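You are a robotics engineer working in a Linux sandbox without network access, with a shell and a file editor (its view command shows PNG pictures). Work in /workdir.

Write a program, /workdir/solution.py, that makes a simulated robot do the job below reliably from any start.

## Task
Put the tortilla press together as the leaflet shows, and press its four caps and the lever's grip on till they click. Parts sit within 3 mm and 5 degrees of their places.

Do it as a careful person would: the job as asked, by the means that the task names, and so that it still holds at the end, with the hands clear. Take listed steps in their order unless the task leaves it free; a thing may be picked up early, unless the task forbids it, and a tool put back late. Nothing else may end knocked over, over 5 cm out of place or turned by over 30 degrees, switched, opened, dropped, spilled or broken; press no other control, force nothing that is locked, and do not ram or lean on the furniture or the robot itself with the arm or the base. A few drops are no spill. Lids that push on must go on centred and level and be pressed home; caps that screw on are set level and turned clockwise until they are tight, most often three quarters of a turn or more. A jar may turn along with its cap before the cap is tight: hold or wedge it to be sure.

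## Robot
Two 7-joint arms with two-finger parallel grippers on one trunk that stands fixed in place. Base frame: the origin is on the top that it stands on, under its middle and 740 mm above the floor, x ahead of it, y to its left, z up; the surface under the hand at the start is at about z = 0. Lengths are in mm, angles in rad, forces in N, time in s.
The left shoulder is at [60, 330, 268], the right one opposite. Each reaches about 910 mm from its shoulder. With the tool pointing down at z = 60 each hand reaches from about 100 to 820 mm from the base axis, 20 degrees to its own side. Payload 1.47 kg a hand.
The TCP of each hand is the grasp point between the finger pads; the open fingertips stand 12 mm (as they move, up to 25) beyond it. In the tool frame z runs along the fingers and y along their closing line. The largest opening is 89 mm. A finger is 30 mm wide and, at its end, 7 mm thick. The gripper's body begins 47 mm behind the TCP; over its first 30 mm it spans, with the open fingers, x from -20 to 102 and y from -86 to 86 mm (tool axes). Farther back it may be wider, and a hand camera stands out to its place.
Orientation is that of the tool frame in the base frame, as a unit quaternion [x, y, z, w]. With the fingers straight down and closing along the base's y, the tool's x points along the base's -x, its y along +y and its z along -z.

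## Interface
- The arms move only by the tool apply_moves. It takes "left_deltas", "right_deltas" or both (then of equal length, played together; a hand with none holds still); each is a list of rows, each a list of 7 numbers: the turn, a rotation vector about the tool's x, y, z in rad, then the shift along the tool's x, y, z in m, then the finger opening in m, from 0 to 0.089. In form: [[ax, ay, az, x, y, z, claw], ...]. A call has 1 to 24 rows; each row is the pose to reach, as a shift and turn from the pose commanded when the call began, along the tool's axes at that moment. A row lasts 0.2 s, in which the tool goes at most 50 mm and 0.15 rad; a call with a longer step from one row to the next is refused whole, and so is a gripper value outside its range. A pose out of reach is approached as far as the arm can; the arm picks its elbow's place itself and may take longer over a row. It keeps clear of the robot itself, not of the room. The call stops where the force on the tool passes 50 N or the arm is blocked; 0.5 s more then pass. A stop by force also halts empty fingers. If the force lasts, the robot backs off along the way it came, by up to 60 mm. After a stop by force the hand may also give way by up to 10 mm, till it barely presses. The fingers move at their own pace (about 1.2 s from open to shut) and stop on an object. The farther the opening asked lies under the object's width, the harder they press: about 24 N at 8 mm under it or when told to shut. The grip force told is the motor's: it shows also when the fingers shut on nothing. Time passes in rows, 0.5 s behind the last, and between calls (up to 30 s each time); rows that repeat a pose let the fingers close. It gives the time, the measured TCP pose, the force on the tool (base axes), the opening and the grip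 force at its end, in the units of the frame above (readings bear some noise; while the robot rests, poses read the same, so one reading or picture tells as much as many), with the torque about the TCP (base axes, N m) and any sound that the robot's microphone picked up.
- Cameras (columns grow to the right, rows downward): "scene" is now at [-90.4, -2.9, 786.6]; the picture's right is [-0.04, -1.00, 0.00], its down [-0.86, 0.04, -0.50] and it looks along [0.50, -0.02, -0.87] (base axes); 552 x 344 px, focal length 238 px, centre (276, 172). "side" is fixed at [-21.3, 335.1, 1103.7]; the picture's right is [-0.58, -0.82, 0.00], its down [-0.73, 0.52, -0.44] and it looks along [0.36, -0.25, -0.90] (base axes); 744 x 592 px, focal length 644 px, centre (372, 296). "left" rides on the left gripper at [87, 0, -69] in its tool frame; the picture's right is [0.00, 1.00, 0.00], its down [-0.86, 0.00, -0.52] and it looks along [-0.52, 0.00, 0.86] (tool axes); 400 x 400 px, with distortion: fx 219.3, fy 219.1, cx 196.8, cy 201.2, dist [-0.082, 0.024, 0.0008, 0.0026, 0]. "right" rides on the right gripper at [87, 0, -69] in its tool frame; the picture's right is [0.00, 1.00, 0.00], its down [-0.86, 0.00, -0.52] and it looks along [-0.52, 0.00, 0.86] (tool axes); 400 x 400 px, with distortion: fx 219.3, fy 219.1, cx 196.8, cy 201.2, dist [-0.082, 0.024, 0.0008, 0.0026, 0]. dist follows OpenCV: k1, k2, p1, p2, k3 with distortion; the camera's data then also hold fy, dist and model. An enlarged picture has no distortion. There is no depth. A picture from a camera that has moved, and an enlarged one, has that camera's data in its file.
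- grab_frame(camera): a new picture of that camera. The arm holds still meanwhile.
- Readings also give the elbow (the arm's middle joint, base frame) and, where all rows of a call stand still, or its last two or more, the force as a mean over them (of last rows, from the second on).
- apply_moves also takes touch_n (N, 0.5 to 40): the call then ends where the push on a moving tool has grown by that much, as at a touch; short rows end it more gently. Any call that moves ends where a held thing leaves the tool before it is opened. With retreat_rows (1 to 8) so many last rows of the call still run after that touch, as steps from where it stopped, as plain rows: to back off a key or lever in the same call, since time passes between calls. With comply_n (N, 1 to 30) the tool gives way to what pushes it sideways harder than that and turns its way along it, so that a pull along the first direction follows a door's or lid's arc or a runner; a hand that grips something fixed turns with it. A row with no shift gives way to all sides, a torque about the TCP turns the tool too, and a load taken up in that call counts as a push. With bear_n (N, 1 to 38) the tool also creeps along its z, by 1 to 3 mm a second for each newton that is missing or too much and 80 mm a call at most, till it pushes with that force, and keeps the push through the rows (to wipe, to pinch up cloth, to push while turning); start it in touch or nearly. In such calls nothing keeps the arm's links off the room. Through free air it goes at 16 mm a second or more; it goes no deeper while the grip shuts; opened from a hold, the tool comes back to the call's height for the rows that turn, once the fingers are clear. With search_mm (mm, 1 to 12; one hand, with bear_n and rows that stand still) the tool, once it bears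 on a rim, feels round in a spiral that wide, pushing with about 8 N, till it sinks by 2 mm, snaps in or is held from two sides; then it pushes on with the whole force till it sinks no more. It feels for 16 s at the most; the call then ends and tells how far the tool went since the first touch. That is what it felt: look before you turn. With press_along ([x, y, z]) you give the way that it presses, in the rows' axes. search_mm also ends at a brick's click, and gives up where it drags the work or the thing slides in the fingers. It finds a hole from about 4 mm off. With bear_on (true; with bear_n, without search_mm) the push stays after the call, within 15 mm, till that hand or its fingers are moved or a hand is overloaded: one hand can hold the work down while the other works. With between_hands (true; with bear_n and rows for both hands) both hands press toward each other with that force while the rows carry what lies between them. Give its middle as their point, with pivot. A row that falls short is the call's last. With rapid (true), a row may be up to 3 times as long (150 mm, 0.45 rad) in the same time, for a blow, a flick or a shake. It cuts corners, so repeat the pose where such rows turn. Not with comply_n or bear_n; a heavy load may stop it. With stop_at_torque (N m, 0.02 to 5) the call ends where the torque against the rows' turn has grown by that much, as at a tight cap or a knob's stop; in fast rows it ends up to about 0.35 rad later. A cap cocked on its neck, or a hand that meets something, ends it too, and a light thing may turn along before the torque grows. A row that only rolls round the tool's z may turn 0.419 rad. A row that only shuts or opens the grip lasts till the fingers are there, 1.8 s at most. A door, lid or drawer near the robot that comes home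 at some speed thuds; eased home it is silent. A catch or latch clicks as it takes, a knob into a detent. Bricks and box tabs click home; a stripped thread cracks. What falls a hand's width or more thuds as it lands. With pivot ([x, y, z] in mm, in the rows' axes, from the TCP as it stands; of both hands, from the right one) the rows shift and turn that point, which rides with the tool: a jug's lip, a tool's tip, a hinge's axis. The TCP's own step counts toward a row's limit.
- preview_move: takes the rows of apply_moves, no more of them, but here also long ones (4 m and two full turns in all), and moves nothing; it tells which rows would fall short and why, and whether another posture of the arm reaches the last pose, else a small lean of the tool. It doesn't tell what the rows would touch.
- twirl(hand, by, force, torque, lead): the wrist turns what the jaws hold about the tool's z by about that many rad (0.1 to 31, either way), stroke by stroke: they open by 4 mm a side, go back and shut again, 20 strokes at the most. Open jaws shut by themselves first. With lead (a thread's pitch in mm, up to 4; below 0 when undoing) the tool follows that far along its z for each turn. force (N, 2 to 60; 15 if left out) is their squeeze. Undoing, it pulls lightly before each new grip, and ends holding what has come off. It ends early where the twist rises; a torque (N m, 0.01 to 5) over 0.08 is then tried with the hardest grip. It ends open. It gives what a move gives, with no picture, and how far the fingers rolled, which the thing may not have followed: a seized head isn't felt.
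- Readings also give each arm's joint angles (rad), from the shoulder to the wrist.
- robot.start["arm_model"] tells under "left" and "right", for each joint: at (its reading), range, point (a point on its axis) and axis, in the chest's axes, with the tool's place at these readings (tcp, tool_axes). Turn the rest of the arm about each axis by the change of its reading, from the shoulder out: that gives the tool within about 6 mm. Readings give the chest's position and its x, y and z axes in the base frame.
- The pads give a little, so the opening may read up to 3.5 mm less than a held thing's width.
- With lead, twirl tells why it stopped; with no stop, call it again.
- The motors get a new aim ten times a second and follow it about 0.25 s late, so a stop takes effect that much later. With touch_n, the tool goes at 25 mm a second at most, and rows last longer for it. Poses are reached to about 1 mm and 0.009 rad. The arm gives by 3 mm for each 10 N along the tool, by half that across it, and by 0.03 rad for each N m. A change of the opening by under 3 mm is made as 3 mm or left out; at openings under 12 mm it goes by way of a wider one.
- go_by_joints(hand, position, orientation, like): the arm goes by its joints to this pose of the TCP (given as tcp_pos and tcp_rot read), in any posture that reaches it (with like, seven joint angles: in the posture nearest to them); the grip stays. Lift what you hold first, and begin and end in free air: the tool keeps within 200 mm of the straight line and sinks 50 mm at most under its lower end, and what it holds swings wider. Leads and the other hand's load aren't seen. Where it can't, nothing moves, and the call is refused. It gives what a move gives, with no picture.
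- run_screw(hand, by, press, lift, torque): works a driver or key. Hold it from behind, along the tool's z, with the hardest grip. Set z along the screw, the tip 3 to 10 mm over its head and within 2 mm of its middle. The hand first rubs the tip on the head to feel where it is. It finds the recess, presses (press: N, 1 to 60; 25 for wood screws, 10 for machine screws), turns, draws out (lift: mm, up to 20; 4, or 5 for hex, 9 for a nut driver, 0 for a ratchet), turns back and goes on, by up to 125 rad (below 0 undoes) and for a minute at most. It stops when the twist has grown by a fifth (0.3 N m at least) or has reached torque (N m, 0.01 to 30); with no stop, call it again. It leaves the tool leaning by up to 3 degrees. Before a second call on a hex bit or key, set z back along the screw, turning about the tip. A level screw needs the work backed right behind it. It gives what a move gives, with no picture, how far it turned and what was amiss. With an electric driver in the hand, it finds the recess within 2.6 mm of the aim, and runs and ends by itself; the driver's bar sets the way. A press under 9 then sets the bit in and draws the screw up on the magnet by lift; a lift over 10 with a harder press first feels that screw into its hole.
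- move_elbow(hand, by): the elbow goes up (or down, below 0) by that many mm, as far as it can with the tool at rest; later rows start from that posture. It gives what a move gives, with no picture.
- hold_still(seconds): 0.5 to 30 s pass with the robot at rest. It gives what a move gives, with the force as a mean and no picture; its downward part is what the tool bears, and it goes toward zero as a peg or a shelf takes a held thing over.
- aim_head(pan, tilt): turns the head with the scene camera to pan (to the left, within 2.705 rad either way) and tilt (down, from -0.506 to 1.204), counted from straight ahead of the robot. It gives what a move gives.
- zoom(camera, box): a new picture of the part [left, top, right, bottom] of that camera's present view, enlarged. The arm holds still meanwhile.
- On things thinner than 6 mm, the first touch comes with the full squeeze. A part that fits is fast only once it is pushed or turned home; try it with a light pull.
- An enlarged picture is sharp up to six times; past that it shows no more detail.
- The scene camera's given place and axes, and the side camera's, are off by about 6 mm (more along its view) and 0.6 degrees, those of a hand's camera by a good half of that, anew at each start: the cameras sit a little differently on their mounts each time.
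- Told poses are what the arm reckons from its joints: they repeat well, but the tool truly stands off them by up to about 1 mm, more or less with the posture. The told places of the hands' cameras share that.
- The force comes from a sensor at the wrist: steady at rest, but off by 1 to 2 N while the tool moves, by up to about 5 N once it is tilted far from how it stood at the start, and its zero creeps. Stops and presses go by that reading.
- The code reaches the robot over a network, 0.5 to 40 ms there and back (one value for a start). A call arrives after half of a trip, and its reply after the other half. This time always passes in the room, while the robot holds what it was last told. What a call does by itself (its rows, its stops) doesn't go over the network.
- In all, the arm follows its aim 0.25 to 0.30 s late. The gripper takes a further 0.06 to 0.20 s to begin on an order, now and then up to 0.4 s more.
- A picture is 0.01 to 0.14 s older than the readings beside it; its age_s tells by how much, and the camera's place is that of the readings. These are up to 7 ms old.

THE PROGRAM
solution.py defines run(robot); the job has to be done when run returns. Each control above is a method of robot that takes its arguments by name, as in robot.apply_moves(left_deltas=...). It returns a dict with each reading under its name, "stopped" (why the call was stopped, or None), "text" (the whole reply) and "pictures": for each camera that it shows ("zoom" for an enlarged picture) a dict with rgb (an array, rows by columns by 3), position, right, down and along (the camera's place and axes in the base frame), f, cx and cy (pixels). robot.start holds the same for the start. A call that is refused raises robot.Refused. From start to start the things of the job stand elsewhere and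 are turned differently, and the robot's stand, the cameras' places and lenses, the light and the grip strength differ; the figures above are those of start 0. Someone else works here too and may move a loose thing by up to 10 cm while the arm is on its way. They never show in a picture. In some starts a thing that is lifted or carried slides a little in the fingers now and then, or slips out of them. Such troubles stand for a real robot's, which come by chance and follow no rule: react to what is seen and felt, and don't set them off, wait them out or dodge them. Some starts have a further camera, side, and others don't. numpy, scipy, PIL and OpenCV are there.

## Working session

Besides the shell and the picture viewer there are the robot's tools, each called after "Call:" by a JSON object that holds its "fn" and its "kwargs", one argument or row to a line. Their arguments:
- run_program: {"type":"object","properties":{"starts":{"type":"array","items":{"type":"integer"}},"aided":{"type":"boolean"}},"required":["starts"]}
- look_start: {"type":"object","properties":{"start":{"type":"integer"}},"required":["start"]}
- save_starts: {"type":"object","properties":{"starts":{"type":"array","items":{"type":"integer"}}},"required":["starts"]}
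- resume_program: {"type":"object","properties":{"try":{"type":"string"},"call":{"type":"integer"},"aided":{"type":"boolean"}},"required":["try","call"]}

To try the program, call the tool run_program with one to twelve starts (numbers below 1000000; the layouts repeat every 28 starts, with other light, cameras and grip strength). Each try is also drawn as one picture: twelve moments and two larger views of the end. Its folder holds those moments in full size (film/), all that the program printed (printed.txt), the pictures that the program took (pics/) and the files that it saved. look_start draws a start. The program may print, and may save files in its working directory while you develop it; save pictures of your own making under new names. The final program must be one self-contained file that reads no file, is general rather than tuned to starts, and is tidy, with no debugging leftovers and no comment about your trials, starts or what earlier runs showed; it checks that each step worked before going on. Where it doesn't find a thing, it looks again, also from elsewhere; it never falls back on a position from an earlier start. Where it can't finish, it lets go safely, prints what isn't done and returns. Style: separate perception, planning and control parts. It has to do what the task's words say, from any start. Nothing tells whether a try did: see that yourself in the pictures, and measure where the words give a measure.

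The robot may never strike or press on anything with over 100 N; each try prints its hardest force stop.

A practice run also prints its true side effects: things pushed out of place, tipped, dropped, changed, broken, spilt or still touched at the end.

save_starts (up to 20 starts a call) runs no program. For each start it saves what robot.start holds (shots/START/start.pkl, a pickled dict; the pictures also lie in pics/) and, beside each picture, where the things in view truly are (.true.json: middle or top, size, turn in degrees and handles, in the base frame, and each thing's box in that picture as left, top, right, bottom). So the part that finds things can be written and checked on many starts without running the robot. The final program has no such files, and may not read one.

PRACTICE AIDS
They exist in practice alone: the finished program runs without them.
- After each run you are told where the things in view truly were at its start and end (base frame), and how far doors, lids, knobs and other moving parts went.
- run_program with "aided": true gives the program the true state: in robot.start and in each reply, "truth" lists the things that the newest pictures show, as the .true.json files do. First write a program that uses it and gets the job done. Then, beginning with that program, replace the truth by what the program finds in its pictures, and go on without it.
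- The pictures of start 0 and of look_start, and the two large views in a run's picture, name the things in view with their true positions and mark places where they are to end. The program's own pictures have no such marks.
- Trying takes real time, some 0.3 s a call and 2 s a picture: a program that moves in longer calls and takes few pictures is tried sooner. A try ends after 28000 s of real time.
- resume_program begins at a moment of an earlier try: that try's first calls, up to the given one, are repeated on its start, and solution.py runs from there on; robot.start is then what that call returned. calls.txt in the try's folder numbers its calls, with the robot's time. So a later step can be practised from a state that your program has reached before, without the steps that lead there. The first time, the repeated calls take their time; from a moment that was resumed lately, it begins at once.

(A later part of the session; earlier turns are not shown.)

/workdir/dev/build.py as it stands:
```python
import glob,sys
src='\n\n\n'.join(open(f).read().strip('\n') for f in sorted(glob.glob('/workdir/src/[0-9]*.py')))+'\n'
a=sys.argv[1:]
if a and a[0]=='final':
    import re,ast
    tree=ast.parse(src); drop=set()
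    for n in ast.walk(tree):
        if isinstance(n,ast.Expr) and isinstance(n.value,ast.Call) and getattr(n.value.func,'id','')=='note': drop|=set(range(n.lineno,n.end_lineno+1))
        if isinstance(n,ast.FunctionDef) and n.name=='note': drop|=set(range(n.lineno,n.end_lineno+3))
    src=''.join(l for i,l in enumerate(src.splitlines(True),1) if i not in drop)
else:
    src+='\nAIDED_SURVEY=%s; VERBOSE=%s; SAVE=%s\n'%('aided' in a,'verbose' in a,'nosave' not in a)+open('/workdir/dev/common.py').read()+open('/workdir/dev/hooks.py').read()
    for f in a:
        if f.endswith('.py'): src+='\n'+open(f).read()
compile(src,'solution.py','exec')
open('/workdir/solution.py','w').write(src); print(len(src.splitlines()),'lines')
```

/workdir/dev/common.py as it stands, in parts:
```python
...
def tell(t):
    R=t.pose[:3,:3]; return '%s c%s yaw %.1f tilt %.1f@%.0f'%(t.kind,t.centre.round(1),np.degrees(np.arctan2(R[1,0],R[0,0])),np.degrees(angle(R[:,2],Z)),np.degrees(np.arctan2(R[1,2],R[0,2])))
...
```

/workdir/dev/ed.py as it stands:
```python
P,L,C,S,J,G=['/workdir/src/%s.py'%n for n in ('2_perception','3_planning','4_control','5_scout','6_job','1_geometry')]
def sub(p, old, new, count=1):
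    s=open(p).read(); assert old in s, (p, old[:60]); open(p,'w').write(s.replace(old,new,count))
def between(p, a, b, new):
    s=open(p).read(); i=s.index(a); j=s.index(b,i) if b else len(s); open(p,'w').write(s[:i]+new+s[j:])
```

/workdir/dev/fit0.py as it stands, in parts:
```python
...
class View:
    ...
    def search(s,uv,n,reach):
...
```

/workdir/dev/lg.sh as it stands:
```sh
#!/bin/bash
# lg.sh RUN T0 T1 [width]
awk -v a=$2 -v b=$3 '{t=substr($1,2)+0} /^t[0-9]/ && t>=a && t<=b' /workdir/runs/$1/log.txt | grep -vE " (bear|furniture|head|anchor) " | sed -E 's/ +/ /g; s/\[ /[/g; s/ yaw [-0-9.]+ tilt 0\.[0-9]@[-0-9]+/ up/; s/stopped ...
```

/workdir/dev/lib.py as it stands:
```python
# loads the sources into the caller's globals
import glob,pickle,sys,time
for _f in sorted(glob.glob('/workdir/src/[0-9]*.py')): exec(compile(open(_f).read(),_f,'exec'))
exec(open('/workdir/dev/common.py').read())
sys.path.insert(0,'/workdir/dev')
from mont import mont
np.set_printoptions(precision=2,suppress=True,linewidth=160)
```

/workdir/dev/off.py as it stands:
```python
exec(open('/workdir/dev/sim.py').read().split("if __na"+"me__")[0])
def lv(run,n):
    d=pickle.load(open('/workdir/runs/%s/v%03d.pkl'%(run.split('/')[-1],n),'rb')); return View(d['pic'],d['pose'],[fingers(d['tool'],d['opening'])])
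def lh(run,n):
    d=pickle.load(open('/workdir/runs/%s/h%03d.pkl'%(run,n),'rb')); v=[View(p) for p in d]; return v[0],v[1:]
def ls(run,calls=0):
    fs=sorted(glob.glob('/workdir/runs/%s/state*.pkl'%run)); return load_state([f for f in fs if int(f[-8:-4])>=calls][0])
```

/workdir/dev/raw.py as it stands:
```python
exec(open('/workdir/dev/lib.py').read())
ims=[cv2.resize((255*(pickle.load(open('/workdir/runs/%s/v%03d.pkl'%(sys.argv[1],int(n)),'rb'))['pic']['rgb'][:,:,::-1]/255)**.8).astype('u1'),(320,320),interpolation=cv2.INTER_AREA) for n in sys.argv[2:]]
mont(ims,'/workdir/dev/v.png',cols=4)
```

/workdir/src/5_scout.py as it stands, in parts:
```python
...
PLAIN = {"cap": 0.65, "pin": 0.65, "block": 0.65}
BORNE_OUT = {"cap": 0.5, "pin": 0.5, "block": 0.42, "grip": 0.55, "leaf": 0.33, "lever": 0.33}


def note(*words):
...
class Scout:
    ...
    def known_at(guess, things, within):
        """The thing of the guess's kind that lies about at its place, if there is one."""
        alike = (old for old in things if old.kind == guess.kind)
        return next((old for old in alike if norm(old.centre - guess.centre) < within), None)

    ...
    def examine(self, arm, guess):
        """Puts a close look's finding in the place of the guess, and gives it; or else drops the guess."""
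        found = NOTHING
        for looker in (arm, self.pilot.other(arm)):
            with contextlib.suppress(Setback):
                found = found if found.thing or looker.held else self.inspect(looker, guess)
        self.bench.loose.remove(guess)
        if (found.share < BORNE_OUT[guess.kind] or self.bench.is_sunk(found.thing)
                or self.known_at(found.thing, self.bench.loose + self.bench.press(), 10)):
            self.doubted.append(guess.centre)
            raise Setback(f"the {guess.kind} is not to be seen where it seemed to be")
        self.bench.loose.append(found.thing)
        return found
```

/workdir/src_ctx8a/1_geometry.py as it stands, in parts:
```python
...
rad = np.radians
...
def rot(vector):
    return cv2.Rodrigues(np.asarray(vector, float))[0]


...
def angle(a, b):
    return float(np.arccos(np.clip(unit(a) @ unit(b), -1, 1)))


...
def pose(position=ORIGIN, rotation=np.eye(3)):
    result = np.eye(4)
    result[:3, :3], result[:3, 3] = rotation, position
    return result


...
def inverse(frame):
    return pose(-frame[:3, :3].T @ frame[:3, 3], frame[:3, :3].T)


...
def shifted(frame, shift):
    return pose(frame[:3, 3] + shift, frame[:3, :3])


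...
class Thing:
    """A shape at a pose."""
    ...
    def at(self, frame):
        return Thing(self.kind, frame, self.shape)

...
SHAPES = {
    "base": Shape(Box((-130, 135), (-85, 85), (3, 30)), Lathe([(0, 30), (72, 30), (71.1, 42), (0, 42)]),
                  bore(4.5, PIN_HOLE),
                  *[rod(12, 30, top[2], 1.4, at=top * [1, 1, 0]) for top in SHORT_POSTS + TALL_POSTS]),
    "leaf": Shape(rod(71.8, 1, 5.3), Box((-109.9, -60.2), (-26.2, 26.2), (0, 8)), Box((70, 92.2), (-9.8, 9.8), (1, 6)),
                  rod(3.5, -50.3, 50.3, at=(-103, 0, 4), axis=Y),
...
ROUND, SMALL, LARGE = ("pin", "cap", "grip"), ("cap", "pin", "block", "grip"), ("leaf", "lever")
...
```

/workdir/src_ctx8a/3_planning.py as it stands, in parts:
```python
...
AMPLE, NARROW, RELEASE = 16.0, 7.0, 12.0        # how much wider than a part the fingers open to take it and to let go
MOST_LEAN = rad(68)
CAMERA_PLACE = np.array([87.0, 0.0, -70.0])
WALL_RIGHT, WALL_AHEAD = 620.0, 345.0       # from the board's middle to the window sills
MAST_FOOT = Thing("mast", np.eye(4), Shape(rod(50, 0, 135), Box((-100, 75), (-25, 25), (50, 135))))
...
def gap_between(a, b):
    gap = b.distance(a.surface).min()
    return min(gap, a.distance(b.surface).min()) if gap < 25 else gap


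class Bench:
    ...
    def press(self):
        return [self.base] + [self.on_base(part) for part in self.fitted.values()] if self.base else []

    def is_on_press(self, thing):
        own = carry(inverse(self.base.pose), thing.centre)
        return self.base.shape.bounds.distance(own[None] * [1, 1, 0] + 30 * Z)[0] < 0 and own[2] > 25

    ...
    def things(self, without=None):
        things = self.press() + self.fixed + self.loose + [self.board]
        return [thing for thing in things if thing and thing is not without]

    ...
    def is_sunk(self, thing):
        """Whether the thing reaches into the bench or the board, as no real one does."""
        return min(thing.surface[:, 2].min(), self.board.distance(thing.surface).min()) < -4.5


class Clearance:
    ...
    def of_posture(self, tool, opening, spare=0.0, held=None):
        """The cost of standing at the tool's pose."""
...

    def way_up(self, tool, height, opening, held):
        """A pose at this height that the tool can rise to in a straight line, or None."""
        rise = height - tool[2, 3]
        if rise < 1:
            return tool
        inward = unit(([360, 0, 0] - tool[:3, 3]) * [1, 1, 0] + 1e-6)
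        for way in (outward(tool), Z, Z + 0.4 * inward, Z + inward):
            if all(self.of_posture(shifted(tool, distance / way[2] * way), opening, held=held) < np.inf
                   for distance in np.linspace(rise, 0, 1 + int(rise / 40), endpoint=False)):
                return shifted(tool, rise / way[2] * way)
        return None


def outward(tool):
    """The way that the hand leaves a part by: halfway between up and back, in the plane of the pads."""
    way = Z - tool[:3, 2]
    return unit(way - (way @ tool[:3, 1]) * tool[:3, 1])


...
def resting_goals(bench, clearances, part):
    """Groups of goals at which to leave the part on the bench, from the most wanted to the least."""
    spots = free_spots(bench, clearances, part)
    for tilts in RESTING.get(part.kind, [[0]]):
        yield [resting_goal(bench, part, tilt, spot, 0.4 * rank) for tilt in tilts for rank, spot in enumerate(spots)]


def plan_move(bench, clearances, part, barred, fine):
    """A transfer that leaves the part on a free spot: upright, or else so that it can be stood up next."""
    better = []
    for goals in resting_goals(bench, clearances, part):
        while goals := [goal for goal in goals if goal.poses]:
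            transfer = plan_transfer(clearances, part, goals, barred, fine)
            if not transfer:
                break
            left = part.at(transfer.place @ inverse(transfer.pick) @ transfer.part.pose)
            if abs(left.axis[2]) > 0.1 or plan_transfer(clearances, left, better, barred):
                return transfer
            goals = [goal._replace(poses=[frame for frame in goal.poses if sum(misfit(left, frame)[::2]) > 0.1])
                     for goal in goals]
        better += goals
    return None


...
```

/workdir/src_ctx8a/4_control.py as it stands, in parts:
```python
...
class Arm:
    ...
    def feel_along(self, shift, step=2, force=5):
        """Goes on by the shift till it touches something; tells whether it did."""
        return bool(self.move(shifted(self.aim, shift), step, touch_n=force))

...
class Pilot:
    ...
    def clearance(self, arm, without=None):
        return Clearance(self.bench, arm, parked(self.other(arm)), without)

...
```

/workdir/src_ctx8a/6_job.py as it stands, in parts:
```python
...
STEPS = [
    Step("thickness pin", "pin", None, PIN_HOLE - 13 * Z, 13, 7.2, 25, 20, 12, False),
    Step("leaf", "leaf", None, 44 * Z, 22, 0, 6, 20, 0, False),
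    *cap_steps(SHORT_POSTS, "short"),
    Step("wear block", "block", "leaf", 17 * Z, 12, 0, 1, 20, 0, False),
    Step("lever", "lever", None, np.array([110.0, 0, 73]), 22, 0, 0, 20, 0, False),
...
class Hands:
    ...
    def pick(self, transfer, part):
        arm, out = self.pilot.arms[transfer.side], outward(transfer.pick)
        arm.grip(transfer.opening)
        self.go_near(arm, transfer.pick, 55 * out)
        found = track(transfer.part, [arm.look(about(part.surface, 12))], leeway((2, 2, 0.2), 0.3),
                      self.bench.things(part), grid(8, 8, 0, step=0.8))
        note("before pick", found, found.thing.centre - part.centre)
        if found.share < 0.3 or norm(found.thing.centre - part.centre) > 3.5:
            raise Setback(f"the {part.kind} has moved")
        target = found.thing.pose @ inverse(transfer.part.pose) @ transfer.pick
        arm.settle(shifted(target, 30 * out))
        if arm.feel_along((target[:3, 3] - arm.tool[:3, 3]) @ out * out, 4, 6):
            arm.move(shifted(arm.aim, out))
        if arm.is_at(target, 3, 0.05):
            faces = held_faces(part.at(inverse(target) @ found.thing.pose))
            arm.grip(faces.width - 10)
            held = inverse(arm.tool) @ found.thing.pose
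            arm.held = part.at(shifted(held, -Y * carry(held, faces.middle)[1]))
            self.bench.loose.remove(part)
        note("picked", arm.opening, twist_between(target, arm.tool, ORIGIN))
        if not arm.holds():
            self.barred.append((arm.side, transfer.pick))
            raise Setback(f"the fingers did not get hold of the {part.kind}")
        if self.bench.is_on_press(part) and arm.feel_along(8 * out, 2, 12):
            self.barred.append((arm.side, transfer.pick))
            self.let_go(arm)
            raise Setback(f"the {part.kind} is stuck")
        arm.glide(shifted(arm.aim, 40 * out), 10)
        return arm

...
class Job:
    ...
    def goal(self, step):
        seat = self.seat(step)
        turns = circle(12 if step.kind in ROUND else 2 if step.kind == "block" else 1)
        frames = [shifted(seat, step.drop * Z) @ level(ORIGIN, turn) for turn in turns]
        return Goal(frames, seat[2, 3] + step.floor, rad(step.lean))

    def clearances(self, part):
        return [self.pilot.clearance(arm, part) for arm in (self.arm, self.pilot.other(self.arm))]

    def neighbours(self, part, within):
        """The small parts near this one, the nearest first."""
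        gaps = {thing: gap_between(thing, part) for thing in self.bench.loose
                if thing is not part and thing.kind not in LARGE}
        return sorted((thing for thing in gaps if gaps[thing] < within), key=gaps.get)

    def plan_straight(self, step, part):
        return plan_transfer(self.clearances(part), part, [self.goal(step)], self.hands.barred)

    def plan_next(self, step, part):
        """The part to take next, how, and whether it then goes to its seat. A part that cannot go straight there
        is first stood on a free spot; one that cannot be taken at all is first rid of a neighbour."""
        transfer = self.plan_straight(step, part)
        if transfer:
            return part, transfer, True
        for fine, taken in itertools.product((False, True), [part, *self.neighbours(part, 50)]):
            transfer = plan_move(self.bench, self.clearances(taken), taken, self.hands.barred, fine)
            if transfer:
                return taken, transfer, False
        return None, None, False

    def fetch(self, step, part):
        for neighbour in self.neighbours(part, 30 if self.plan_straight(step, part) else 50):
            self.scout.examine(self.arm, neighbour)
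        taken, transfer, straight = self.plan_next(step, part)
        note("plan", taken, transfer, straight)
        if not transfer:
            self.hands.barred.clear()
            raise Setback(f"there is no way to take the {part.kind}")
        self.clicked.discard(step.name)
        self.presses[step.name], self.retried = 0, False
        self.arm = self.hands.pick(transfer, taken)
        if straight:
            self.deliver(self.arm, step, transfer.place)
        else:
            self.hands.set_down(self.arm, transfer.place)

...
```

```bash
cd /workdir && grep -E 'DROPPED|SETBACK|plan |!|aslant|before pick' runs/035_start141/log.txt | cut -c1-190 | tail -42
```

```text
t504 c311 v59 DROPPED lever 0.38 [([371.0, -41.0, 176.0], -34.0, 0), ([499.0, 116.0, 30.0], -179.0, 0)]
t504 c311 v59 SETBACK dropped
t530 c330 v61 examine aslant [lever c[366.8 -18.7  25.6] yaw -126.8 tilt 32.7@-68 sh 0.19 sc -49]
t530 c330 v61 SETBACK the lever is not to be seen where it seemed to be
t568 c345 v63 examine aslant [lever c[308.   99.3  62.7] yaw -21.2 tilt 160.7@-1 sh 0.70 sc 416]
t609 c357 v67 examine aslant [lever c[307.7  99.5  63. ] yaw -21.2 tilt 160.6@-1 sh 0.56 sc 343]
t652 c375 v71 slow plan 51.98
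t652 c375 v71 plan cap c[174.8  75.5   7. ] yaw -0.0 tilt 0.2@-82 cost -0.1 left pick [174.8  75.4  26.4] lean 0 place [232.9  32.2  38.4] lean 0 open 47 False
t693 c383 v72 before pick [cap c[174.7  75.6   7. ] yaw -0.0 tilt 0.2@-90 sh 0.94 sc 89] [-0.1  0.1  0. ]
t729 c406 v75 examine aslant [lever c[308.   99.7  62.9] yaw -21.3 tilt 160.7@-1 sh 0.55 sc 334]
t774 c424 v79 slow plan 60.34
t774 c424 v79 plan cap c[234.   32.2  18.7] yaw 0.0 tilt 0.4@-55 cost -0.2 left pick [234.1  32.1  38. ] lean 0 place [232.9  32.2  38.4] lean 0 open 47 False
t814 c432 v80 before pick [cap c[234.2  31.8  18.7] yaw 0.0 tilt 0.3@-59 sh 0.93 sc 87] [ 0.2 -0.4  0. ]
t850 c455 v83 examine aslant [lever c[308.1  99.4  63.1] yaw -21.3 tilt 160.6@-1 sh 0.55 sc 322]
t893 c473 v87 slow plan 54.29
t893 c473 v87 plan cap c[233.6  32.2  18.9] yaw 179.9 tilt 0.3@-30 cost -0.2 left pick [233.7  32.2  38.3] lean 0 place [232.9  32.2  38.4] lean 0 open 47 False
t934 c481 v88 before pick [cap c[234.1  32.2  19. ] yaw 0.0 tilt 0.3@-35 sh 0.92 sc 85] [0.5 0.  0. ]
t969 c504 v91 examine aslant [lever c[307.8  99.   63. ] yaw -21.4 tilt 161.1@-5 sh 0.57 sc 367]
t1010 c522 v95 slow plan 56.22
t1010 c522 v95 plan cap c[233.4  32.3  18.4] yaw -179.9 tilt 0.4@-60 cost -0.2 left pick [233.4  32.2  37.8] lean 0 place [232.9  32.2  38.4] lean 0 open 47 False
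t1050 c530 v96 before pick [cap c[233.8  31.8  18.5] yaw 0.0 tilt 0.4@-65 sh 0.92 sc 86] [ 0.4 -0.5  0. ]
t1086 c553 v99 examine aslant [lever c[307.6  99.1  63. ] yaw -21.4 tilt 160.8@-1 sh 0.55 sc 333]
t1127 c571 v103 slow plan 65.10
t1127 c571 v103 plan cap c[233.8  32.   18.7] yaw -179.5 tilt 0.3@-39 cost -0.2 left pick [233.9  32.   38.1] lean 0 place [232.9  32.2  38.4] lean 0 open 47 False
t1168 c579 v104 before pick [cap c[234.2  31.9  18.7] yaw 0.0 tilt 0.3@-43 sh 0.92 sc 86] [ 0.4 -0.1  0. ]
t1203 c602 v107 examine aslant [lever c[307.6  99.4  62.9] yaw -21.4 tilt 160.7@-0 sh 0.53 sc 282]
t1247 c620 v111 slow plan 51.67
t1247 c620 v111 plan cap c[233.4  31.8  18.7] yaw 179.7 tilt 0.3@-51 cost -0.2 left pick [233.4  31.7  38. ] lean 0 place [232.9  32.2  38.4] lean 0 open 47 False
t1287 c628 v112 before pick [cap c[233.5  31.7  18.7] yaw 0.0 tilt 0.3@-56 sh 0.92 sc 85] [ 0.2 -0.1  0. ]
t1323 c651 v115 examine aslant [lever c[307.5  99.1  62.9] yaw -21.5 tilt 160.5@0 sh 0.54 sc 314]
t1365 c669 v119 slow plan 68.56
t1365 c669 v119 plan cap c[233.4  32.   18.5] yaw 0.0 tilt 0.4@-45 cost -0.2 left pick [233.5  31.9  37.9] lean 0 place [232.9  32.2  38.4] lean 0 open 47 False
t1406 c677 v120 before pick [cap c[233.5  32.   18.5] yaw 0.0 tilt 0.4@-45 sh 0.07 sc -55] [0. 0. 0.]
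t1406 c677 v120 SETBACK the cap has moved
t1439 c700 v124 examine aslant [lever c[307.5  99.4  62.9] yaw -21.5 tilt 160.6@-0 sh 0.56 sc 345]
t1485 c718 v128 slow plan 74.93
t1485 c718 v128 plan cap c[228.   84.5  18.8] yaw -0.0 tilt 0.3@-71 cost -0.2 left pick [228.   84.4  38.2] lean 0 place [233.   52.2  38.4] lean 0 open 47 False
t1526 c726 v129 before pick [cap c[227.9  84.7  18.8] yaw 45.0 tilt 0.3@-72 sh 0.94 sc 89] [-0.1  0.2  0. ]
t1560 c749 v132 examine aslant [lever c[307.5  98.9  62.9] yaw -21.6 tilt 160.9@-1 sh 0.55 sc 339]
t1607 c767 v136 slow plan 70.88
t1607 c767 v136 plan cap c[233.7  51.7  19. ] yaw 0.0 tilt 0.2@-48 cost -0.2 left pick [233.7  51.7  38.3] lean 0 place [233.   52.2  38.4] lean 0 open 47 False
t1648 c775 v137 before pick [cap c[233.8  51.6  19. ] yaw 0.0 tilt 0.2@-55 sh 0.92 sc 85] [ 0.1 -0.1  0. ]
```

```bash
cd /workdir && awk '$1>=266 && $1<=288' runs/035_start154/replies.txt | python -c "
import sys,re
for l in sys.stdin:
    g=lambda k:(re.search(k+r': ([^|]*)',l) or [0,''])[1].strip()
    print(l.split()[0],l.split()[1],g('left_tcp_pos'),g('left_force'),g('left_ft_torque'),g('left_grip_width'))"; grep -E '^t(38[5-9]|39|4[0-4])' runs/035_start154/log.txt | cut -c1-220
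```

```text
266 zoom    
267 apply_moves [299.8, 330.0, 520.2] [0.0, 0.3, -0.1] [-0.02, 0.0, 0.0] 37.6
268 go_by_joints [299.8, 330.0, 520.2] [0.0, 0.3, 0.0] [-0.03, 0.0, 0.0] 37.6
269 go_by_joints [296.1, -85.6, 164.2] [-0.1, 0.3, -0.5] [-0.03, 0.03, -0.02] 37.6
270 preview_move    
271 apply_moves [335.4, -65.9, 109.7] [0.4, 0.5, 0.1] [-0.08, 0.07, -0.01] 37.6
272 preview_move    
273 hold_still [335.1, -66.0, 109.9] [0.5, 0.6, 0.1] [-0.08, 0.09, -0.02] 37.6
274 zoom    
275 apply_moves [348.7, -60.8, 90.3] [0.2, 0.5, 0.0] [-0.07, 0.04, -0.02] 37.6
276 apply_moves [365.3, -52.2, 66.4] [0.4, 0.5, 0.1] [-0.07, 0.08, 0.0] 37.6
277 apply_moves [365.5, -52.2, 66.4] [0.9, 0.5, 0.3] [-0.04, 0.01, -0.01] 22.1
278 apply_moves [344.8, -60.2, 95.8] [4.2, 3.8, -3.3] [-0.11, -0.01, -0.5] 22.1
279 apply_moves [343.2, -61.3, 97.4] [3.2, 7.7, -2.6] [0.04, 0.01, -0.52] 22.3
280 apply_moves [254.9, -108.5, 223.3] [0.3, 0.2, -2.4] [-0.07, 0.1, 0.0] 22.1
281 apply_moves [256.2, -103.7, 220.4] [0.4, 0.4, -2.4] [-0.1, 0.11, 0.0] 22.1
282 go_by_joints [393.8, -57.7, 220.3] [0.4, 0.0, -2.6] [0.01, 0.05, 0.0] 22.1
283 preview_move    
284 apply_moves [393.7, -58.4, 163.2] [0.1, 0.7, -1.5] [0.09, -0.03, 0.03] 22.1
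285 apply_moves [393.7, -57.5, 163.9] [0.1, 0.2, 0.0] [-0.02, 0.01, 0.0] 36.4
286 hold_still [393.7, -57.5, 164.0] [0.2, 0.3, 0.1] [-0.03, 0.02, 0.01] 36.4
287 apply_moves [394.0, -57.4, 193.5] [-0.3, 0.7, -0.1] [-0.08, -0.05, 0.0] 36.4
288 grab_frame    
t42 c28 v6 calibrate [base c[422.4  46.9  62.8] yaw 168.5 tilt 0.1@-103 sh 0.51 sc 1788] [ 1.5 -0.6  1.5][-0.2  0.2 -0.1] [0.55, 0.55, 0.5, 0.45, 0.54, 0.47]
t385 c266 v48 examine [lever c[391.3 -42.5  83.6] yaw -69.0 tilt 0.7@-69 sh 0.11 sc -638]
t385 c266 v48 examine aslant [lever c[373.5 -51.9  57.1] yaw 111.6 tilt 39.7@-144 sh 0.67 sc 616]
t385 c266 v48 plan lever c[373.5 -51.9  57.1] yaw 111.6 tilt 39.7@-144 cost 1.9 left pick [366.2 -51.5  66.4] lean 40 place [428.5  44.5 111.9] lean 0 open 38 True
t426 c274 v49 before pick [lever c[372.3 -53.   57.2] yaw 111.6 tilt 39.7@-144 sh 0.59 sc 114] [-1.2 -1.1  0.1]
t431 c277 v49 picked 22.10 [ 0.5  0.4 -0.1][-0.   0.1  0.1]
t447 c288 v49 DROPPED lever 0.36 [([404.0, -80.0, 64.0], 52.0, 20), ([378.0, -248.0, 16.0], 179.0, 90)]
t447 c288 v49 SETBACK dropped
t447 c288 v49 STEP lever
```

```bash
cd /workdir && python dev/raw.py 035_start154 47 48 49 56
```

```text
(no output)
```

View /workdir/dev/v.png

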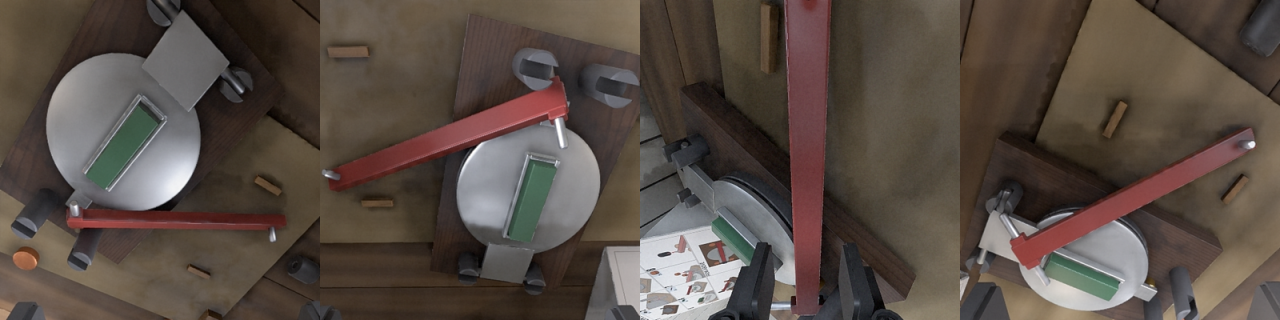

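```bash
cd /workdir && export OMP_NUM_THREADS=1 OPENBLAS_NUM_THREADS=1 && cat > /tmp/e.py <<'E'
exec(open('/workdir/dev/ed.py').read())
sub(L,'''    def way_up(self, tool, height, opening, held):
''','''    def way_out(self, tool, opening, held):
        """The way to lift a part by: as the hand came, or straight up if the part then drags less on other things."""
        def drag(way):
            parts = [held.at(shifted(tool, distance * way) @ held.pose) for distance in (10, 25, 40)]
            return -sum(min(0.0, gap_between(part, thing)) for part in parts for thing in self.things)

        free = all(self.of_posture(shifted(tool, distance * Z), opening) < np.inf for distance in (20, 40))
        return min(outward(tool), Z, key=drag) if free else outward(tool)

    def way_up(self, tool, height, opening, held):
''')
sub(J,'''        if self.bench.is_on_press(part) and arm.feel_along(8 * out, 2, 12):
''','''        out = self.pilot.clearance(arm).way_out(arm.aim, arm.opening, arm.held)
        if self.bench.is_on_press(part) and arm.feel_along(8 * out, 2, 12):
''')
sub(L,'''def plan_move(bench, clearances, part, barred, fine):
    """A transfer that leaves the part on a free spot: upright, or else so that it can be stood up next."""
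    better = []
    for goals in resting_goals(bench, clearances, part):
''','''def plan_move(bench, clearances, part, barred, fine, away_from=None):
    """A transfer that leaves the part on a free spot: upright, or else so that it can be stood up next."""
    better = []
    for goals in resting_goals(bench, clearances, part):
        if away_from:
            goals = [goal for goal in goals if gap_between(part.at(goal.poses[0]), away_from) > NEIGHBOURLY + 10]
''')
sub(L,'''MOST_LEAN = rad(68)
''','''MOST_LEAN = rad(68)
NEIGHBOURLY = 50.0      # a small part that lies nearer than this to another may be in the hand's way
''')
sub(J,'''[part, *self.neighbours(part, 50)]):
            transfer = plan_move(self.bench, self.clearances(taken), taken, self.hands.barred, fine)
''','''[part, *self.neighbours(part, NEIGHBOURLY)]):
            transfer = plan_move(self.bench, self.clearances(taken), taken, self.hands.barred, fine,
                                 None if taken is part else part)
''')
sub(J,'self.plan_straight(step, part) else 50)','self.plan_straight(step, part) else NEIGHBOURLY)')
E
python /tmp/e.py && python dev/build.py final && python dev/lint.py; NS=1 python dev/sim.py runs/034_start142/state0116.pkl; python dev/build.py
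```

```text
2186 lines
unused def run
2146     def reopen(self, step):
2174                     self.reopen(loosened)
2182         print("\n".join(faults) or "The press is put together.")
runs/034_start142/state0116.pkl cap>r3/5/5(0@482,-297) pin>l13/50/40(0@162,143) pin:r3/0/0 Pr0 53s
2302 lines
```

Call:
{"fn": "run_program", "kwargs": {
  "starts": [142,170,174,180,185,187],
  "aided": true
}}

```text
start 142: the program ran to its end; ended at 1497 s after 774 calls; force stops 0; side effects: none; picture: runs/036_start142/film.png
truly, at the start (base frame, mm): press base middle [322.0, 30.0, 61.0], turned -90.0 degrees; thickness pin middle [82.0, -83.0, 8.0], turned -70.0 degrees; press leaf middle [333.0, 268.0, 31.0], turned 0.0 degrees; wear block middle [349.0, -310.0, 11.0], turned 177.0 degrees; press lever middle [319.0, -170.0, 36.0], turned 0.0 degrees; post cap middle [90.0, -105.0, 7.0], turned 174.0 degrees; post cap middle [98.0, 38.0, 7.0], turned -39.0 degrees; post cap middle [195.0, 40.0, 19.0], turned -26.0 degrees; post cap middle [254.0, -269.0, 14.0], turned -21.0 degrees; lever grip middle [405.0, -248.0, 30.0], turned -5.0 degrees; leaflet middle [572.0, 332.0, 133.0], turned -90.0 degrees; press board middle [302.0, 42.0, 14.0], turned -90.0 degrees
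truly, at the end (base frame, mm): press base middle [322.0, 30.0, 61.0], turned -90.0 degrees; thickness pin middle [98.0, 8.0, 8.0], turned -103.0 degrees; press leaf middle [333.0, 268.0, 31.0], turned 0.0 degrees; wear block middle [349.0, -310.0, 11.0], turned 177.0 degrees; press lever middle [319.0, -170.0, 36.0], turned 0.0 degrees; post cap middle [87.0, -101.0, 7.0], turned -175.0 degrees; post cap middle [98.0, 38.0, 7.0], turned -39.0 degrees; post cap middle [195.0, 40.0, 19.0], turned -26.0 degrees; post cap middle [254.0, -269.0, 14.0], turned -21.0 degrees; lever grip middle [405.0, -248.0, 30.0], turned -5.0 degrees
t205 c129 v27 right arm did not get through ( in row 1 (right hand): held thing left tool; commanded
t259 c172 v35 pin is not to be seen where it seemed to be
t298 c205 v41 there is no way to take pin
t367 c238 v47 there is no way to take pin
t433 c271 v53 there is no way to take pin
t499 c304 v59 there is no way to take pin
t564 c337 v65 there is no way to take pin
t630 c370 v71 there is no way to take pin
Not done: thickness pin (there is no way to take the pin)
Not done: leaf (not begun)
Not done: cap 1 on the short posts (not begun)
Not done: cap 2 on the short posts (not begun)
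Not done: wear block (not begun)
Not done: lever (not begun)
Not done: cap 1 on the tall posts (not begun)
Not done: cap 2 on the tall posts (not begun)
Not done: grip (not begun)

start 170: the program ran to its end; ended at 887 s after 585 calls; force stops 0; side effects: none; picture: runs/036_start170/film.png
truly, at the start (base frame, mm): press base middle [322.0, 30.0, 61.0], turned -90.0 degrees; thickness pin middle [82.0, -83.0, 8.0], turned -70.0 degrees; press leaf middle [333.0, 268.0, 31.0], turned 0.0 degrees; wear block middle [349.0, -310.0, 11.0], turned 177.0 degrees; press lever middle [319.0, -170.0, 36.0], turned 0.0 degrees; post cap middle [90.0, -105.0, 7.0], turned 174.0 degrees; post cap middle [98.0, 38.0, 7.0], turned -39.0 degrees; post cap middle [195.0, 40.0, 19.0], turned -26.0 degrees; post cap middle [254.0, -269.0, 14.0], turned -21.0 degrees; lever grip middle [405.0, -248.0, 30.0], turned -5.0 degrees; press board middle [302.0, 42.0, 14.0], turned -90.0 degrees; leaflet middle [572.0, 332.0, 133.0], turned -90.0 degrees
truly, at the end (base frame, mm): press base middle [323.0, 30.0, 61.0], turned -90.0 degrees; thickness pin middle [322.0, -53.0, 43.0], turned 102.0 degrees; press leaf middle [324.0, 42.0, 65.0], turned -90.0 degrees; wear block middle [324.0, 33.0, 74.0], turned -90.0 degrees; press lever middle [324.0, 40.0, 101.0], turned -90.0 degrees; post cap middle [293.0, -77.0, 108.0], turned -78.0 degrees; post cap middle [282.0, 136.0, 76.0], turned -140.0 degrees; post cap middle [362.0, 136.0, 76.0], turned -139.0 degrees; post cap middle [353.0, -77.0, 108.0], turned -84.0 degrees; lever grip middle [324.0, 152.0, 117.0], turned -165.0 degrees
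The press is put together.

start 174: the program ran to its end; ended at 1011 s after 681 calls; force stops 0; side effects: none; picture: runs/036_start174/film.png
truly, at the start (base frame, mm): press base middle [372.0, -70.0, 61.0], turned -90.0 degrees; thickness pin middle [180.0, -314.0, 15.0], turned 168.0 degrees; press leaf middle [383.0, 168.0, 31.0], turned 0.0 degrees; wear block middle [332.0, -338.0, 23.0], turned 0.0 degrees; press lever middle [369.0, -270.0, 36.0], turned 0.0 degrees; post cap middle [155.0, -135.0, 7.0], turned 22.0 degrees; post cap middle [162.0, -30.0, 7.0], turned 162.0 degrees; post cap middle [132.0, -235.0, 7.0], turned 8.0 degrees; post cap middle [157.0, 98.0, 7.0], turned 131.0 degrees; lever grip middle [536.0, -1.0, 16.0], turned 99.0 degrees; press board middle [352.0, -58.0, 14.0], turned -90.0 degrees; leaflet middle [630.0, 285.0, 133.0], turned -88.0 degrees
truly, at the end (base frame, mm): press base middle [373.0, -71.0, 61.0], turned -90.0 degrees; thickness pin middle [373.0, -154.0, 43.0], turned 58.0 degrees; press leaf middle [374.0, -60.0, 65.0], turned -90.0 degrees; wear block middle [374.0, -68.0, 74.0], turned 90.0 degrees; press lever middle [374.0, -60.0, 101.0], turned -90.0 degrees; post cap middle [403.0, -178.0, 108.0], turned 52.0 degrees; post cap middle [413.0, 35.0, 76.0], turned 170.0 degrees; post cap middle [343.0, -178.0, 108.0], turned 9.0 degrees; post cap middle [333.0, 35.0, 76.0], turned 161.0 degrees; lever grip middle [374.0, 52.0, 117.0], turned -103.0 degrees
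t569 c388 v63 right arm did not get through ( in row 4 (right hand): held thing left tool; commanded
t858 c583 v88 left arm did not get through ( in row 4 (left hand): held thing left tool; commanded p
The press is put together.

start 180: the program ran to its end; ended at 1212 s after 827 calls; force stops 0; side effects: none; picture: runs/036_start180/film.png
truly, at the start (base frame, mm): press base middle [372.0, 80.0, 61.0], turned -90.0 degrees; thickness pin middle [204.0, -220.0, 8.0], turned -40.0 degrees; press leaf middle [383.0, 318.0, 31.0], turned 0.0 degrees; wear block middle [323.0, -241.0, 11.0], turned -166.0 degrees; press lever middle [369.0, -120.0, 36.0], turned 0.0 degrees; post cap middle [147.0, -134.0, 7.0], turned -25.0 degrees; post cap middle [202.0, 165.0, 19.0], turned 167.0 degrees; post cap middle [154.0, -13.0, 7.0], turned 81.0 degrees; post cap middle [171.0, 230.0, 7.0], turned 118.0 degrees; lever grip middle [403.0, -248.0, 16.0], turned -4.0 degrees; press board middle [352.0, 92.0, 14.0], turned -90.0 degrees; leaflet middle [632.0, 311.0, 133.0], turned -90.0 degrees
truly, at the end (base frame, mm): press base middle [373.0, 80.0, 61.0], turned -90.0 degrees; thickness pin middle [373.0, -3.0, 43.0], turned 102.0 degrees; press leaf middle [373.0, 91.0, 65.0], turned -90.0 degrees; wear block middle [374.0, 83.0, 74.0], turned -90.0 degrees; press lever middle [373.0, 91.0, 101.0], turned -90.0 degrees; post cap middle [343.0, -28.0, 108.0], turned -137.0 degrees; post cap middle [412.0, 185.0, 76.0], turned 77.0 degrees; post cap middle [403.0, -28.0, 108.0], turned -144.0 degrees; post cap middle [332.0, 185.0, 76.0], turned -92.0 degrees; lever grip middle [373.0, 203.0, 117.0], turned -45.0 degrees
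t177 c115 v25 left arm did not get through ( in row 5 (left hand): held thing left tool; commanded p
t361 c230 v40 left arm did not get through ( in row 4 (left hand): held thing left tool; commanded p
t1066 c726 v109 right arm did not get through ( in row 5 (right hand): held thing left tool; command
The press is put together.

start 185: the program ran to its end; ended at 935 s after 621 calls; force stops 0; side effects: none; picture: runs/036_start185/film.png
truly, at the start (base frame, mm): press base middle [321.0, 89.0, 61.0], turned -90.0 degrees; thickness pin middle [96.0, -39.0, 14.0], turned -129.0 degrees; press leaf middle [332.0, 327.0, 31.0], turned 0.0 degrees; wear block middle [451.0, 70.0, 23.0], turned -82.0 degrees; press lever middle [318.0, -111.0, 36.0], turned 0.0 degrees; post cap middle [97.0, 55.0, 7.0], turned -37.0 degrees; post cap middle [178.0, 327.0, 19.0], turned 137.0 degrees; post cap middle [128.0, -180.0, 13.0], turned 52.0 degrees; post cap middle [166.0, 51.0, 19.0], turned -32.0 degrees; lever grip middle [293.0, -250.0, 18.0], turned 27.0 degrees; leaflet middle [572.0, 382.0, 133.0], turned -90.0 degrees; press board middle [301.0, 101.0, 14.0], turned -90.0 degrees
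truly, at the end (base frame, mm): press base middle [321.0, 89.0, 61.0], turned -90.0 degrees; thickness pin middle [321.0, 7.0, 43.0], turned -11.0 degrees; press leaf middle [322.0, 101.0, 65.0], turned -90.0 degrees; wear block middle [322.0, 92.0, 74.0], turned 90.0 degrees; press lever middle [323.0, 100.0, 101.0], turned -90.0 degrees; post cap middle [351.0, -18.0, 108.0], turned -94.0 degrees; post cap middle [361.0, 195.0, 76.0], turned -73.0 degrees; post cap middle [291.0, -18.0, 108.0], turned 94.0 degrees; post cap middle [281.0, 195.0, 76.0], turned -122.0 degrees; lever grip middle [323.0, 212.0, 117.0], turned -129.0 degrees
t673 c446 v71 left arm was  on its way ( (left hand): held thing left tool; commanded pose is 
The press is put together.

start 187: the program ran to its end; ended at 1043 s after 724 calls; force stops 0; side effects: none; picture: runs/036_start187/film.png
truly, at the start (base frame, mm): press base middle [372.0, -20.0, 61.0], turned -90.0 degrees; thickness pin middle [214.0, -352.0, 14.0], turned 25.0 degrees; press leaf middle [383.0, 218.0, 31.0], turned 0.0 degrees; wear block middle [410.0, -372.0, 11.0], turned 62.0 degrees; press lever middle [369.0, -220.0, 36.0], turned 0.0 degrees; post cap middle [157.0, -35.0, 7.0], turned 100.0 degrees; post cap middle [174.0, -100.0, 7.0], turned 156.0 degrees; post cap middle [150.0, 155.0, 7.0], turned 167.0 degrees; post cap middle [141.0, 102.0, 7.0], turned -162.0 degrees; lever grip middle [490.0, -341.0, 16.0], turned -176.0 degrees; press board middle [352.0, -8.0, 14.0], turned -90.0 degrees; leaflet middle [622.0, 282.0, 133.0], turned -90.0 degrees
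truly, at the end (base frame, mm): press base middle [373.0, -20.0, 61.0], turned -90.0 degrees; thickness pin middle [373.0, -103.0, 43.0], turned -47.0 degrees; press leaf middle [373.0, -8.0, 65.0], turned -90.0 degrees; wear block middle [374.0, -17.0, 74.0], turned -90.0 degrees; press lever middle [374.0, -10.0, 101.0], turned -90.0 degrees; post cap middle [343.0, -128.0, 108.0], turned -12.0 degrees; post cap middle [403.0, -127.0, 108.0], turned 66.0 degrees; post cap middle [413.0, 86.0, 76.0], turned 12.0 degrees; post cap middle [333.0, 85.0, 76.0], turned -132.0 degrees; lever grip middle [374.0, 102.0, 117.0], turned 58.0 degrees
t154 c101 v25 pin has moved
The press is put together.
```

```bash
cd /workdir; bash dev/lg.sh 036_start142 140 375 170 | grep -v 'spot \[' | head -50
```

```text
t148 c104 v24 examine [pin c[81.3 -83.2 7.9] yaw -70.8 tilt 90.2@20 sh 0.88 sc 133]
t158 c116 v26 examine [cap c[89.6 -105. 7.2] up sh 0.96 sc 181]
t158 c116 v26 slow plan 44.73
t158 c116 v26 plan cap c[89.6 -105. 7.2] up cost 3.0 right pick [92.2 -108.4 27.5] lean 5 place [482.4 -301.1 27.3] lean 5 open 47 False
t198 c124 v27 before pick [cap c[89.5 -105.3 7.2] up sh 0.97 sc 94] [-0. -0.3 0. ]
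t203 c127 v27 picked 30.80 [0.4 0.4 -0.3][-0.1 -0.2 0.1]
t205 c129 v27 ! apply_moves  in row 1 (right hand): the held thing left the tool; the commanded pose is now the measured one {}
t205 c129 v27 SETBACK the right arm did not get through ( in row 1 (right hand): the held thing left the tool; the commanded 
t205 c129 v27 STEP thickness pin
t213 c141 v27 follow base [base c[321.2 30.1 62.2] up sh 0.63 sc 914] [0. 0. -0.1]
t213 c141 v27 large [leaf c[332.1 268.9 30.3] up sh 0.41 sc 45]
t213 c141 v27 large [lever c[319. -169.7 35.7] up sh 0.60 sc 576]
t227 c147 v29 examine [pin c[80.5 2.4 141.4] yaw 168.3 tilt 123.3@1 sh 0.38 sc -5]
t243 c160 v31 examine [pin c[92.6 -93.7 7.1] yaw -118.4 tilt 156.3@-157 sh 0.47 sc 15]
t251 c166 v33 examine [pin c[322.2 -43.6 38.7] yaw -7.0 tilt 107.6@86 sh 0.58 sc 18]
t259 c172 v35 examine [pin c[320.6 -43.7 38.3] yaw 5.9 tilt 116.4@91 sh 0.46 sc 8]
t259 c172 v35 SETBACK the pin is not to be seen where it seemed to be
t259 c172 v35 STEP thickness pin
t266 c182 v35 follow base [base c[321.2 30.1 62.3] up sh 0.63 sc 900] [0. 0. -0.]
t266 c182 v35 large [leaf c[332.1 268.9 30.3] up sh 0.41 sc 40]
t266 c182 v35 large [lever c[319. -169.7 35.7] up sh 0.60 sc 586]
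t283 c193 v37 examine [cap c[87. -101.1 7.1] up sh 0.98 sc 191]
t290 c199 v39 examine [pin c[316.2 -49. 33.6] yaw 111.7 tilt 138.8@144 sh 0.54 sc 13]
t298 c205 v41 examine [pin c[323.1 -48.7 29.2] yaw -0.8 tilt 15.9@-144 sh 0.63 sc 13]
t298 c205 v41 check [base c[321.3 30. 62.5] up sh 0.93 sc 306] 4.16 -13.42 15.86 True [-3.8 1.6 -13.4]
t298 c205 v41 slow plan 120.22
t298 c205 v41 plan None None False
t298 c205 v41 SETBACK there is no way to take the pin
t298 c205 v41 STEP thickness pin
t333 c215 v41 follow base [base c[321.2 30.1 62.3] up sh 0.63 sc 895] [-0. 0. 0.]
t333 c215 v41 large [leaf c[332.1 268.9 30.3] up sh 0.41 sc 37]
t333 c215 v41 large [lever c[319. -169.7 35.7] up sh 0.59 sc 561]
t352 c226 v43 examine [cap c[87.1 -101.1 7. ] up sh 0.98 sc 192]
t360 c232 v45 examine [pin c[322.8 -52.1 27.3] yaw 1.0 tilt 14.7@179 sh 0.72 sc 10]
t367 c238 v47 examine [pin c[319.6 -56.1 26.8] yaw -2.5 tilt 25.9@60 sh 0.84 sc 11]
t367 c238 v47 check [base c[321.3 30.2 62.5] up sh 0.97 sc 220] 4.23 -15.82 25.87 True [3.8 -2. -15.8]
t367 c238 v47 slow plan 119.72
t367 c238 v47 plan None None False
t367 c238 v47 SETBACK there is no way to take the pin
t367 c238 v47 STEP thickness pin
```

```bash
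cd /workdir && cat > dev/st.py <<'E'
import glob,re,collections,numpy as np
good=collections.defaultdict(list); rest=collections.defaultdict(list)
for f in sorted(glob.glob('runs/0[23][0-9]_*/log.txt')):
    if int(f[5:8])<23: continue
    L=open(f).read().split('\n')
    for i,l in enumerate(L):
        m=re.search(r' examine \[(\w+) c\[([^\]]*)\].* sh ([\d.]+) sc (-?\d+)',l)
        if not m: continue
        k,sh,sc=m[1],float(m[3]),int(m[4])
        if k in('leaf','lever'): continue
        if sh>={'cap':.5,'pin':.5,'block':.42,'grip':.55}[k]: good[k].append((sc,sh,f[5:-8],l.split()[0],np.round(np.array(m[2].split(),float)).astype(int).tolist()))
for k,v in good.items():
    v=[x for x in sorted(v) if x[2]!='036_start142']; print(k,len(v),'median',v[len(v)//2][0])
    for x in v[:9]: print('   ',x)
E
python dev/st.py
```

```text
pin 130 median 134
    (84, 0.81, '036_start170', 't345', [322, -52, 41])
    (90, 0.84, '029_start111', 't183', [372, -102, 42])
    (91, 0.84, '029_start99', 't198', [372, -53, 42])
    (92, 0.85, '029_start100', 't372', [369, -100, 42])
    (95, 0.86, '035_start153', 't197', [372, -53, 42])
    (102, 0.76, '036_start170', 't121', [82, -83, 6])
    (103, 0.72, '036_start180', 't117', [204, -220, 8])
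    (104, 0.71, '036_start180', 't398', [318, -435, 8])
    (104, 0.73, '036_start180', 't219', [188, -233, 8])
grip 124 median 158
    (78, 0.63, '023_start75', 't144', [490, -340, 15])
    (80, 0.65, '033_start141', 't289', [498, 116, 30])
    (82, 0.65, '033_start141', 't1291', [498, 116, 30])
    (83, 0.66, '033_start141', 't1007', [498, 116, 30])
    (83, 0.66, '033_start141', 't1171', [498, 116, 30])
    (85, 0.66, '033_start141', 't703', [498, 116, 30])
    (86, 0.66, '033_start141', 't1050', [498, 116, 30])
    (86, 0.66, '033_start141', 't1330', [499, 116, 30])
    (87, 0.67, '033_start141', 't1250', [498, 116, 30])
cap 282 median 183
    (124, 0.92, '023_start88', 't515', [230, 33, 19])
    (129, 0.94, '023_start88', 't459', [212, 47, 18])
    (134, 0.96, '029_start108', 't233', [279, -44, 19])
    (136, 0.96, '029_start108', 't764', [243, -9, 19])
    (137, 0.97, '023_start88', 't112', [213, 47, 19])
    (137, 0.97, '023_start89', 't276', [239, 123, 19])
    (137, 0.97, '023_start89', 't325', [238, 123, 19])
    (139, 0.97, '023_start89', 't124', [238, 123, 20])
    (149, 0.85, '023_start88', 't829', [402, -228, 108])
block 71 median 284
    (110, 0.58, '029_start110', 't557', [400, -53, 74])
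    (116, 0.65, '035_start141', 't378', [371, 84, 71])
    (160, 0.66, '035_start154', 't323', [426, 46, 74])
    (184, 0.76, '029_start108', 't451', [464, -69, 73])
    (189, 0.72, '029_start104', 't459', [372, 83, 74])
    (194, 0.74, '033_start141', 't800', [372, 82, 74])
    (201, 0.75, '029_start111', 't414', [373, -17, 74])
    (205, 0.68, '023_start89', 't543', [364, -464, 11])
    (208, 0.7, '033_start141', 't712', [339, -179, 23])
```

```bash
cd /workdir && export OMP_NUM_THREADS=1 OPENBLAS_NUM_THREADS=1 && cat > /tmp/e.py <<'E'
exec(open('/workdir/dev/ed.py').read())
sub(S,'''"leaf": 0.33, "lever": 0.33}
''','''"leaf": 0.33, "lever": 0.33}
LEAST_SCORE = 35        # of a small part: a few mm of outline fit anywhere
''')
sub(S,'''        if (found.share < BORNE_OUT[guess.kind] or self.bench.is_sunk(found.thing)
                or self.known_at(found.thing, self.bench.loose + self.bench.press(), 10)):
''','''        if (found.share < BORNE_OUT[guess.kind] or (guess.kind in SMALL and found.score < LEAST_SCORE)
                or self.bench.is_sunk(found.thing)
                or self.known_at(found.thing, self.bench.loose + self.bench.press(), 10)):
''')
E
python /tmp/e.py; cat > dev/t15.py <<'E'
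exec(open('/workdir/dev/off.py').read()); cv2.setNumThreads(1)
job=ls('036_start142',205); b=job.bench
b.loose=[t for t in b.loose if t.kind!='pin']
R=rot(Z*rad(-13))@rot(Y*np.pi/2); pin=Thing('pin',pose(np.array([98,8,8.])-R@SHAPES['pin'].centre,R)); b.loose.append(pin)
for k in range(4):
    t0=time.time(); part,tr,st=job.plan_next(STEPS[0],pin)
    print(part and tell(part),tr and (tr.side,round(tr.cost,1),np.degrees(angle(tr.pick[:3,2],-Z)).round(),tell(part.at(tr.place@inverse(tr.pick)@tr.part.pose))),'%.0fs'%(time.time()-t0),flush=True)
    if not tr or part is pin: break
    b.loose.remove(part); b.loose.append(part.at(tr.place@inverse(tr.pick)@tr.part.pose))
E
timeout 550 python dev/t15.py
```

```text
cap c[97.6 38.8  6.8] yaw -0.4 tilt 0.4@-33 ('right', np.float64(8.5), np.float64(30.0), 'cap c[181.6 142.5  19. ] yaw -135.0 tilt 0.0@3') 11s
pin c[98.  8.  8.] yaw -13.0 tilt 90.0@-13 ('right', np.float64(13.9), np.float64(50.0), 'pin c[ 322.3 -237.2   25.5] yaw 90.0 tilt 0.0@-106') 2s
```

```bash
cd /workdir && export OMP_NUM_THREADS=1 OPENBLAS_NUM_THREADS=1 && python dev/build.py && cp -r src src_ctx8b
```

```text
2304 lines
```

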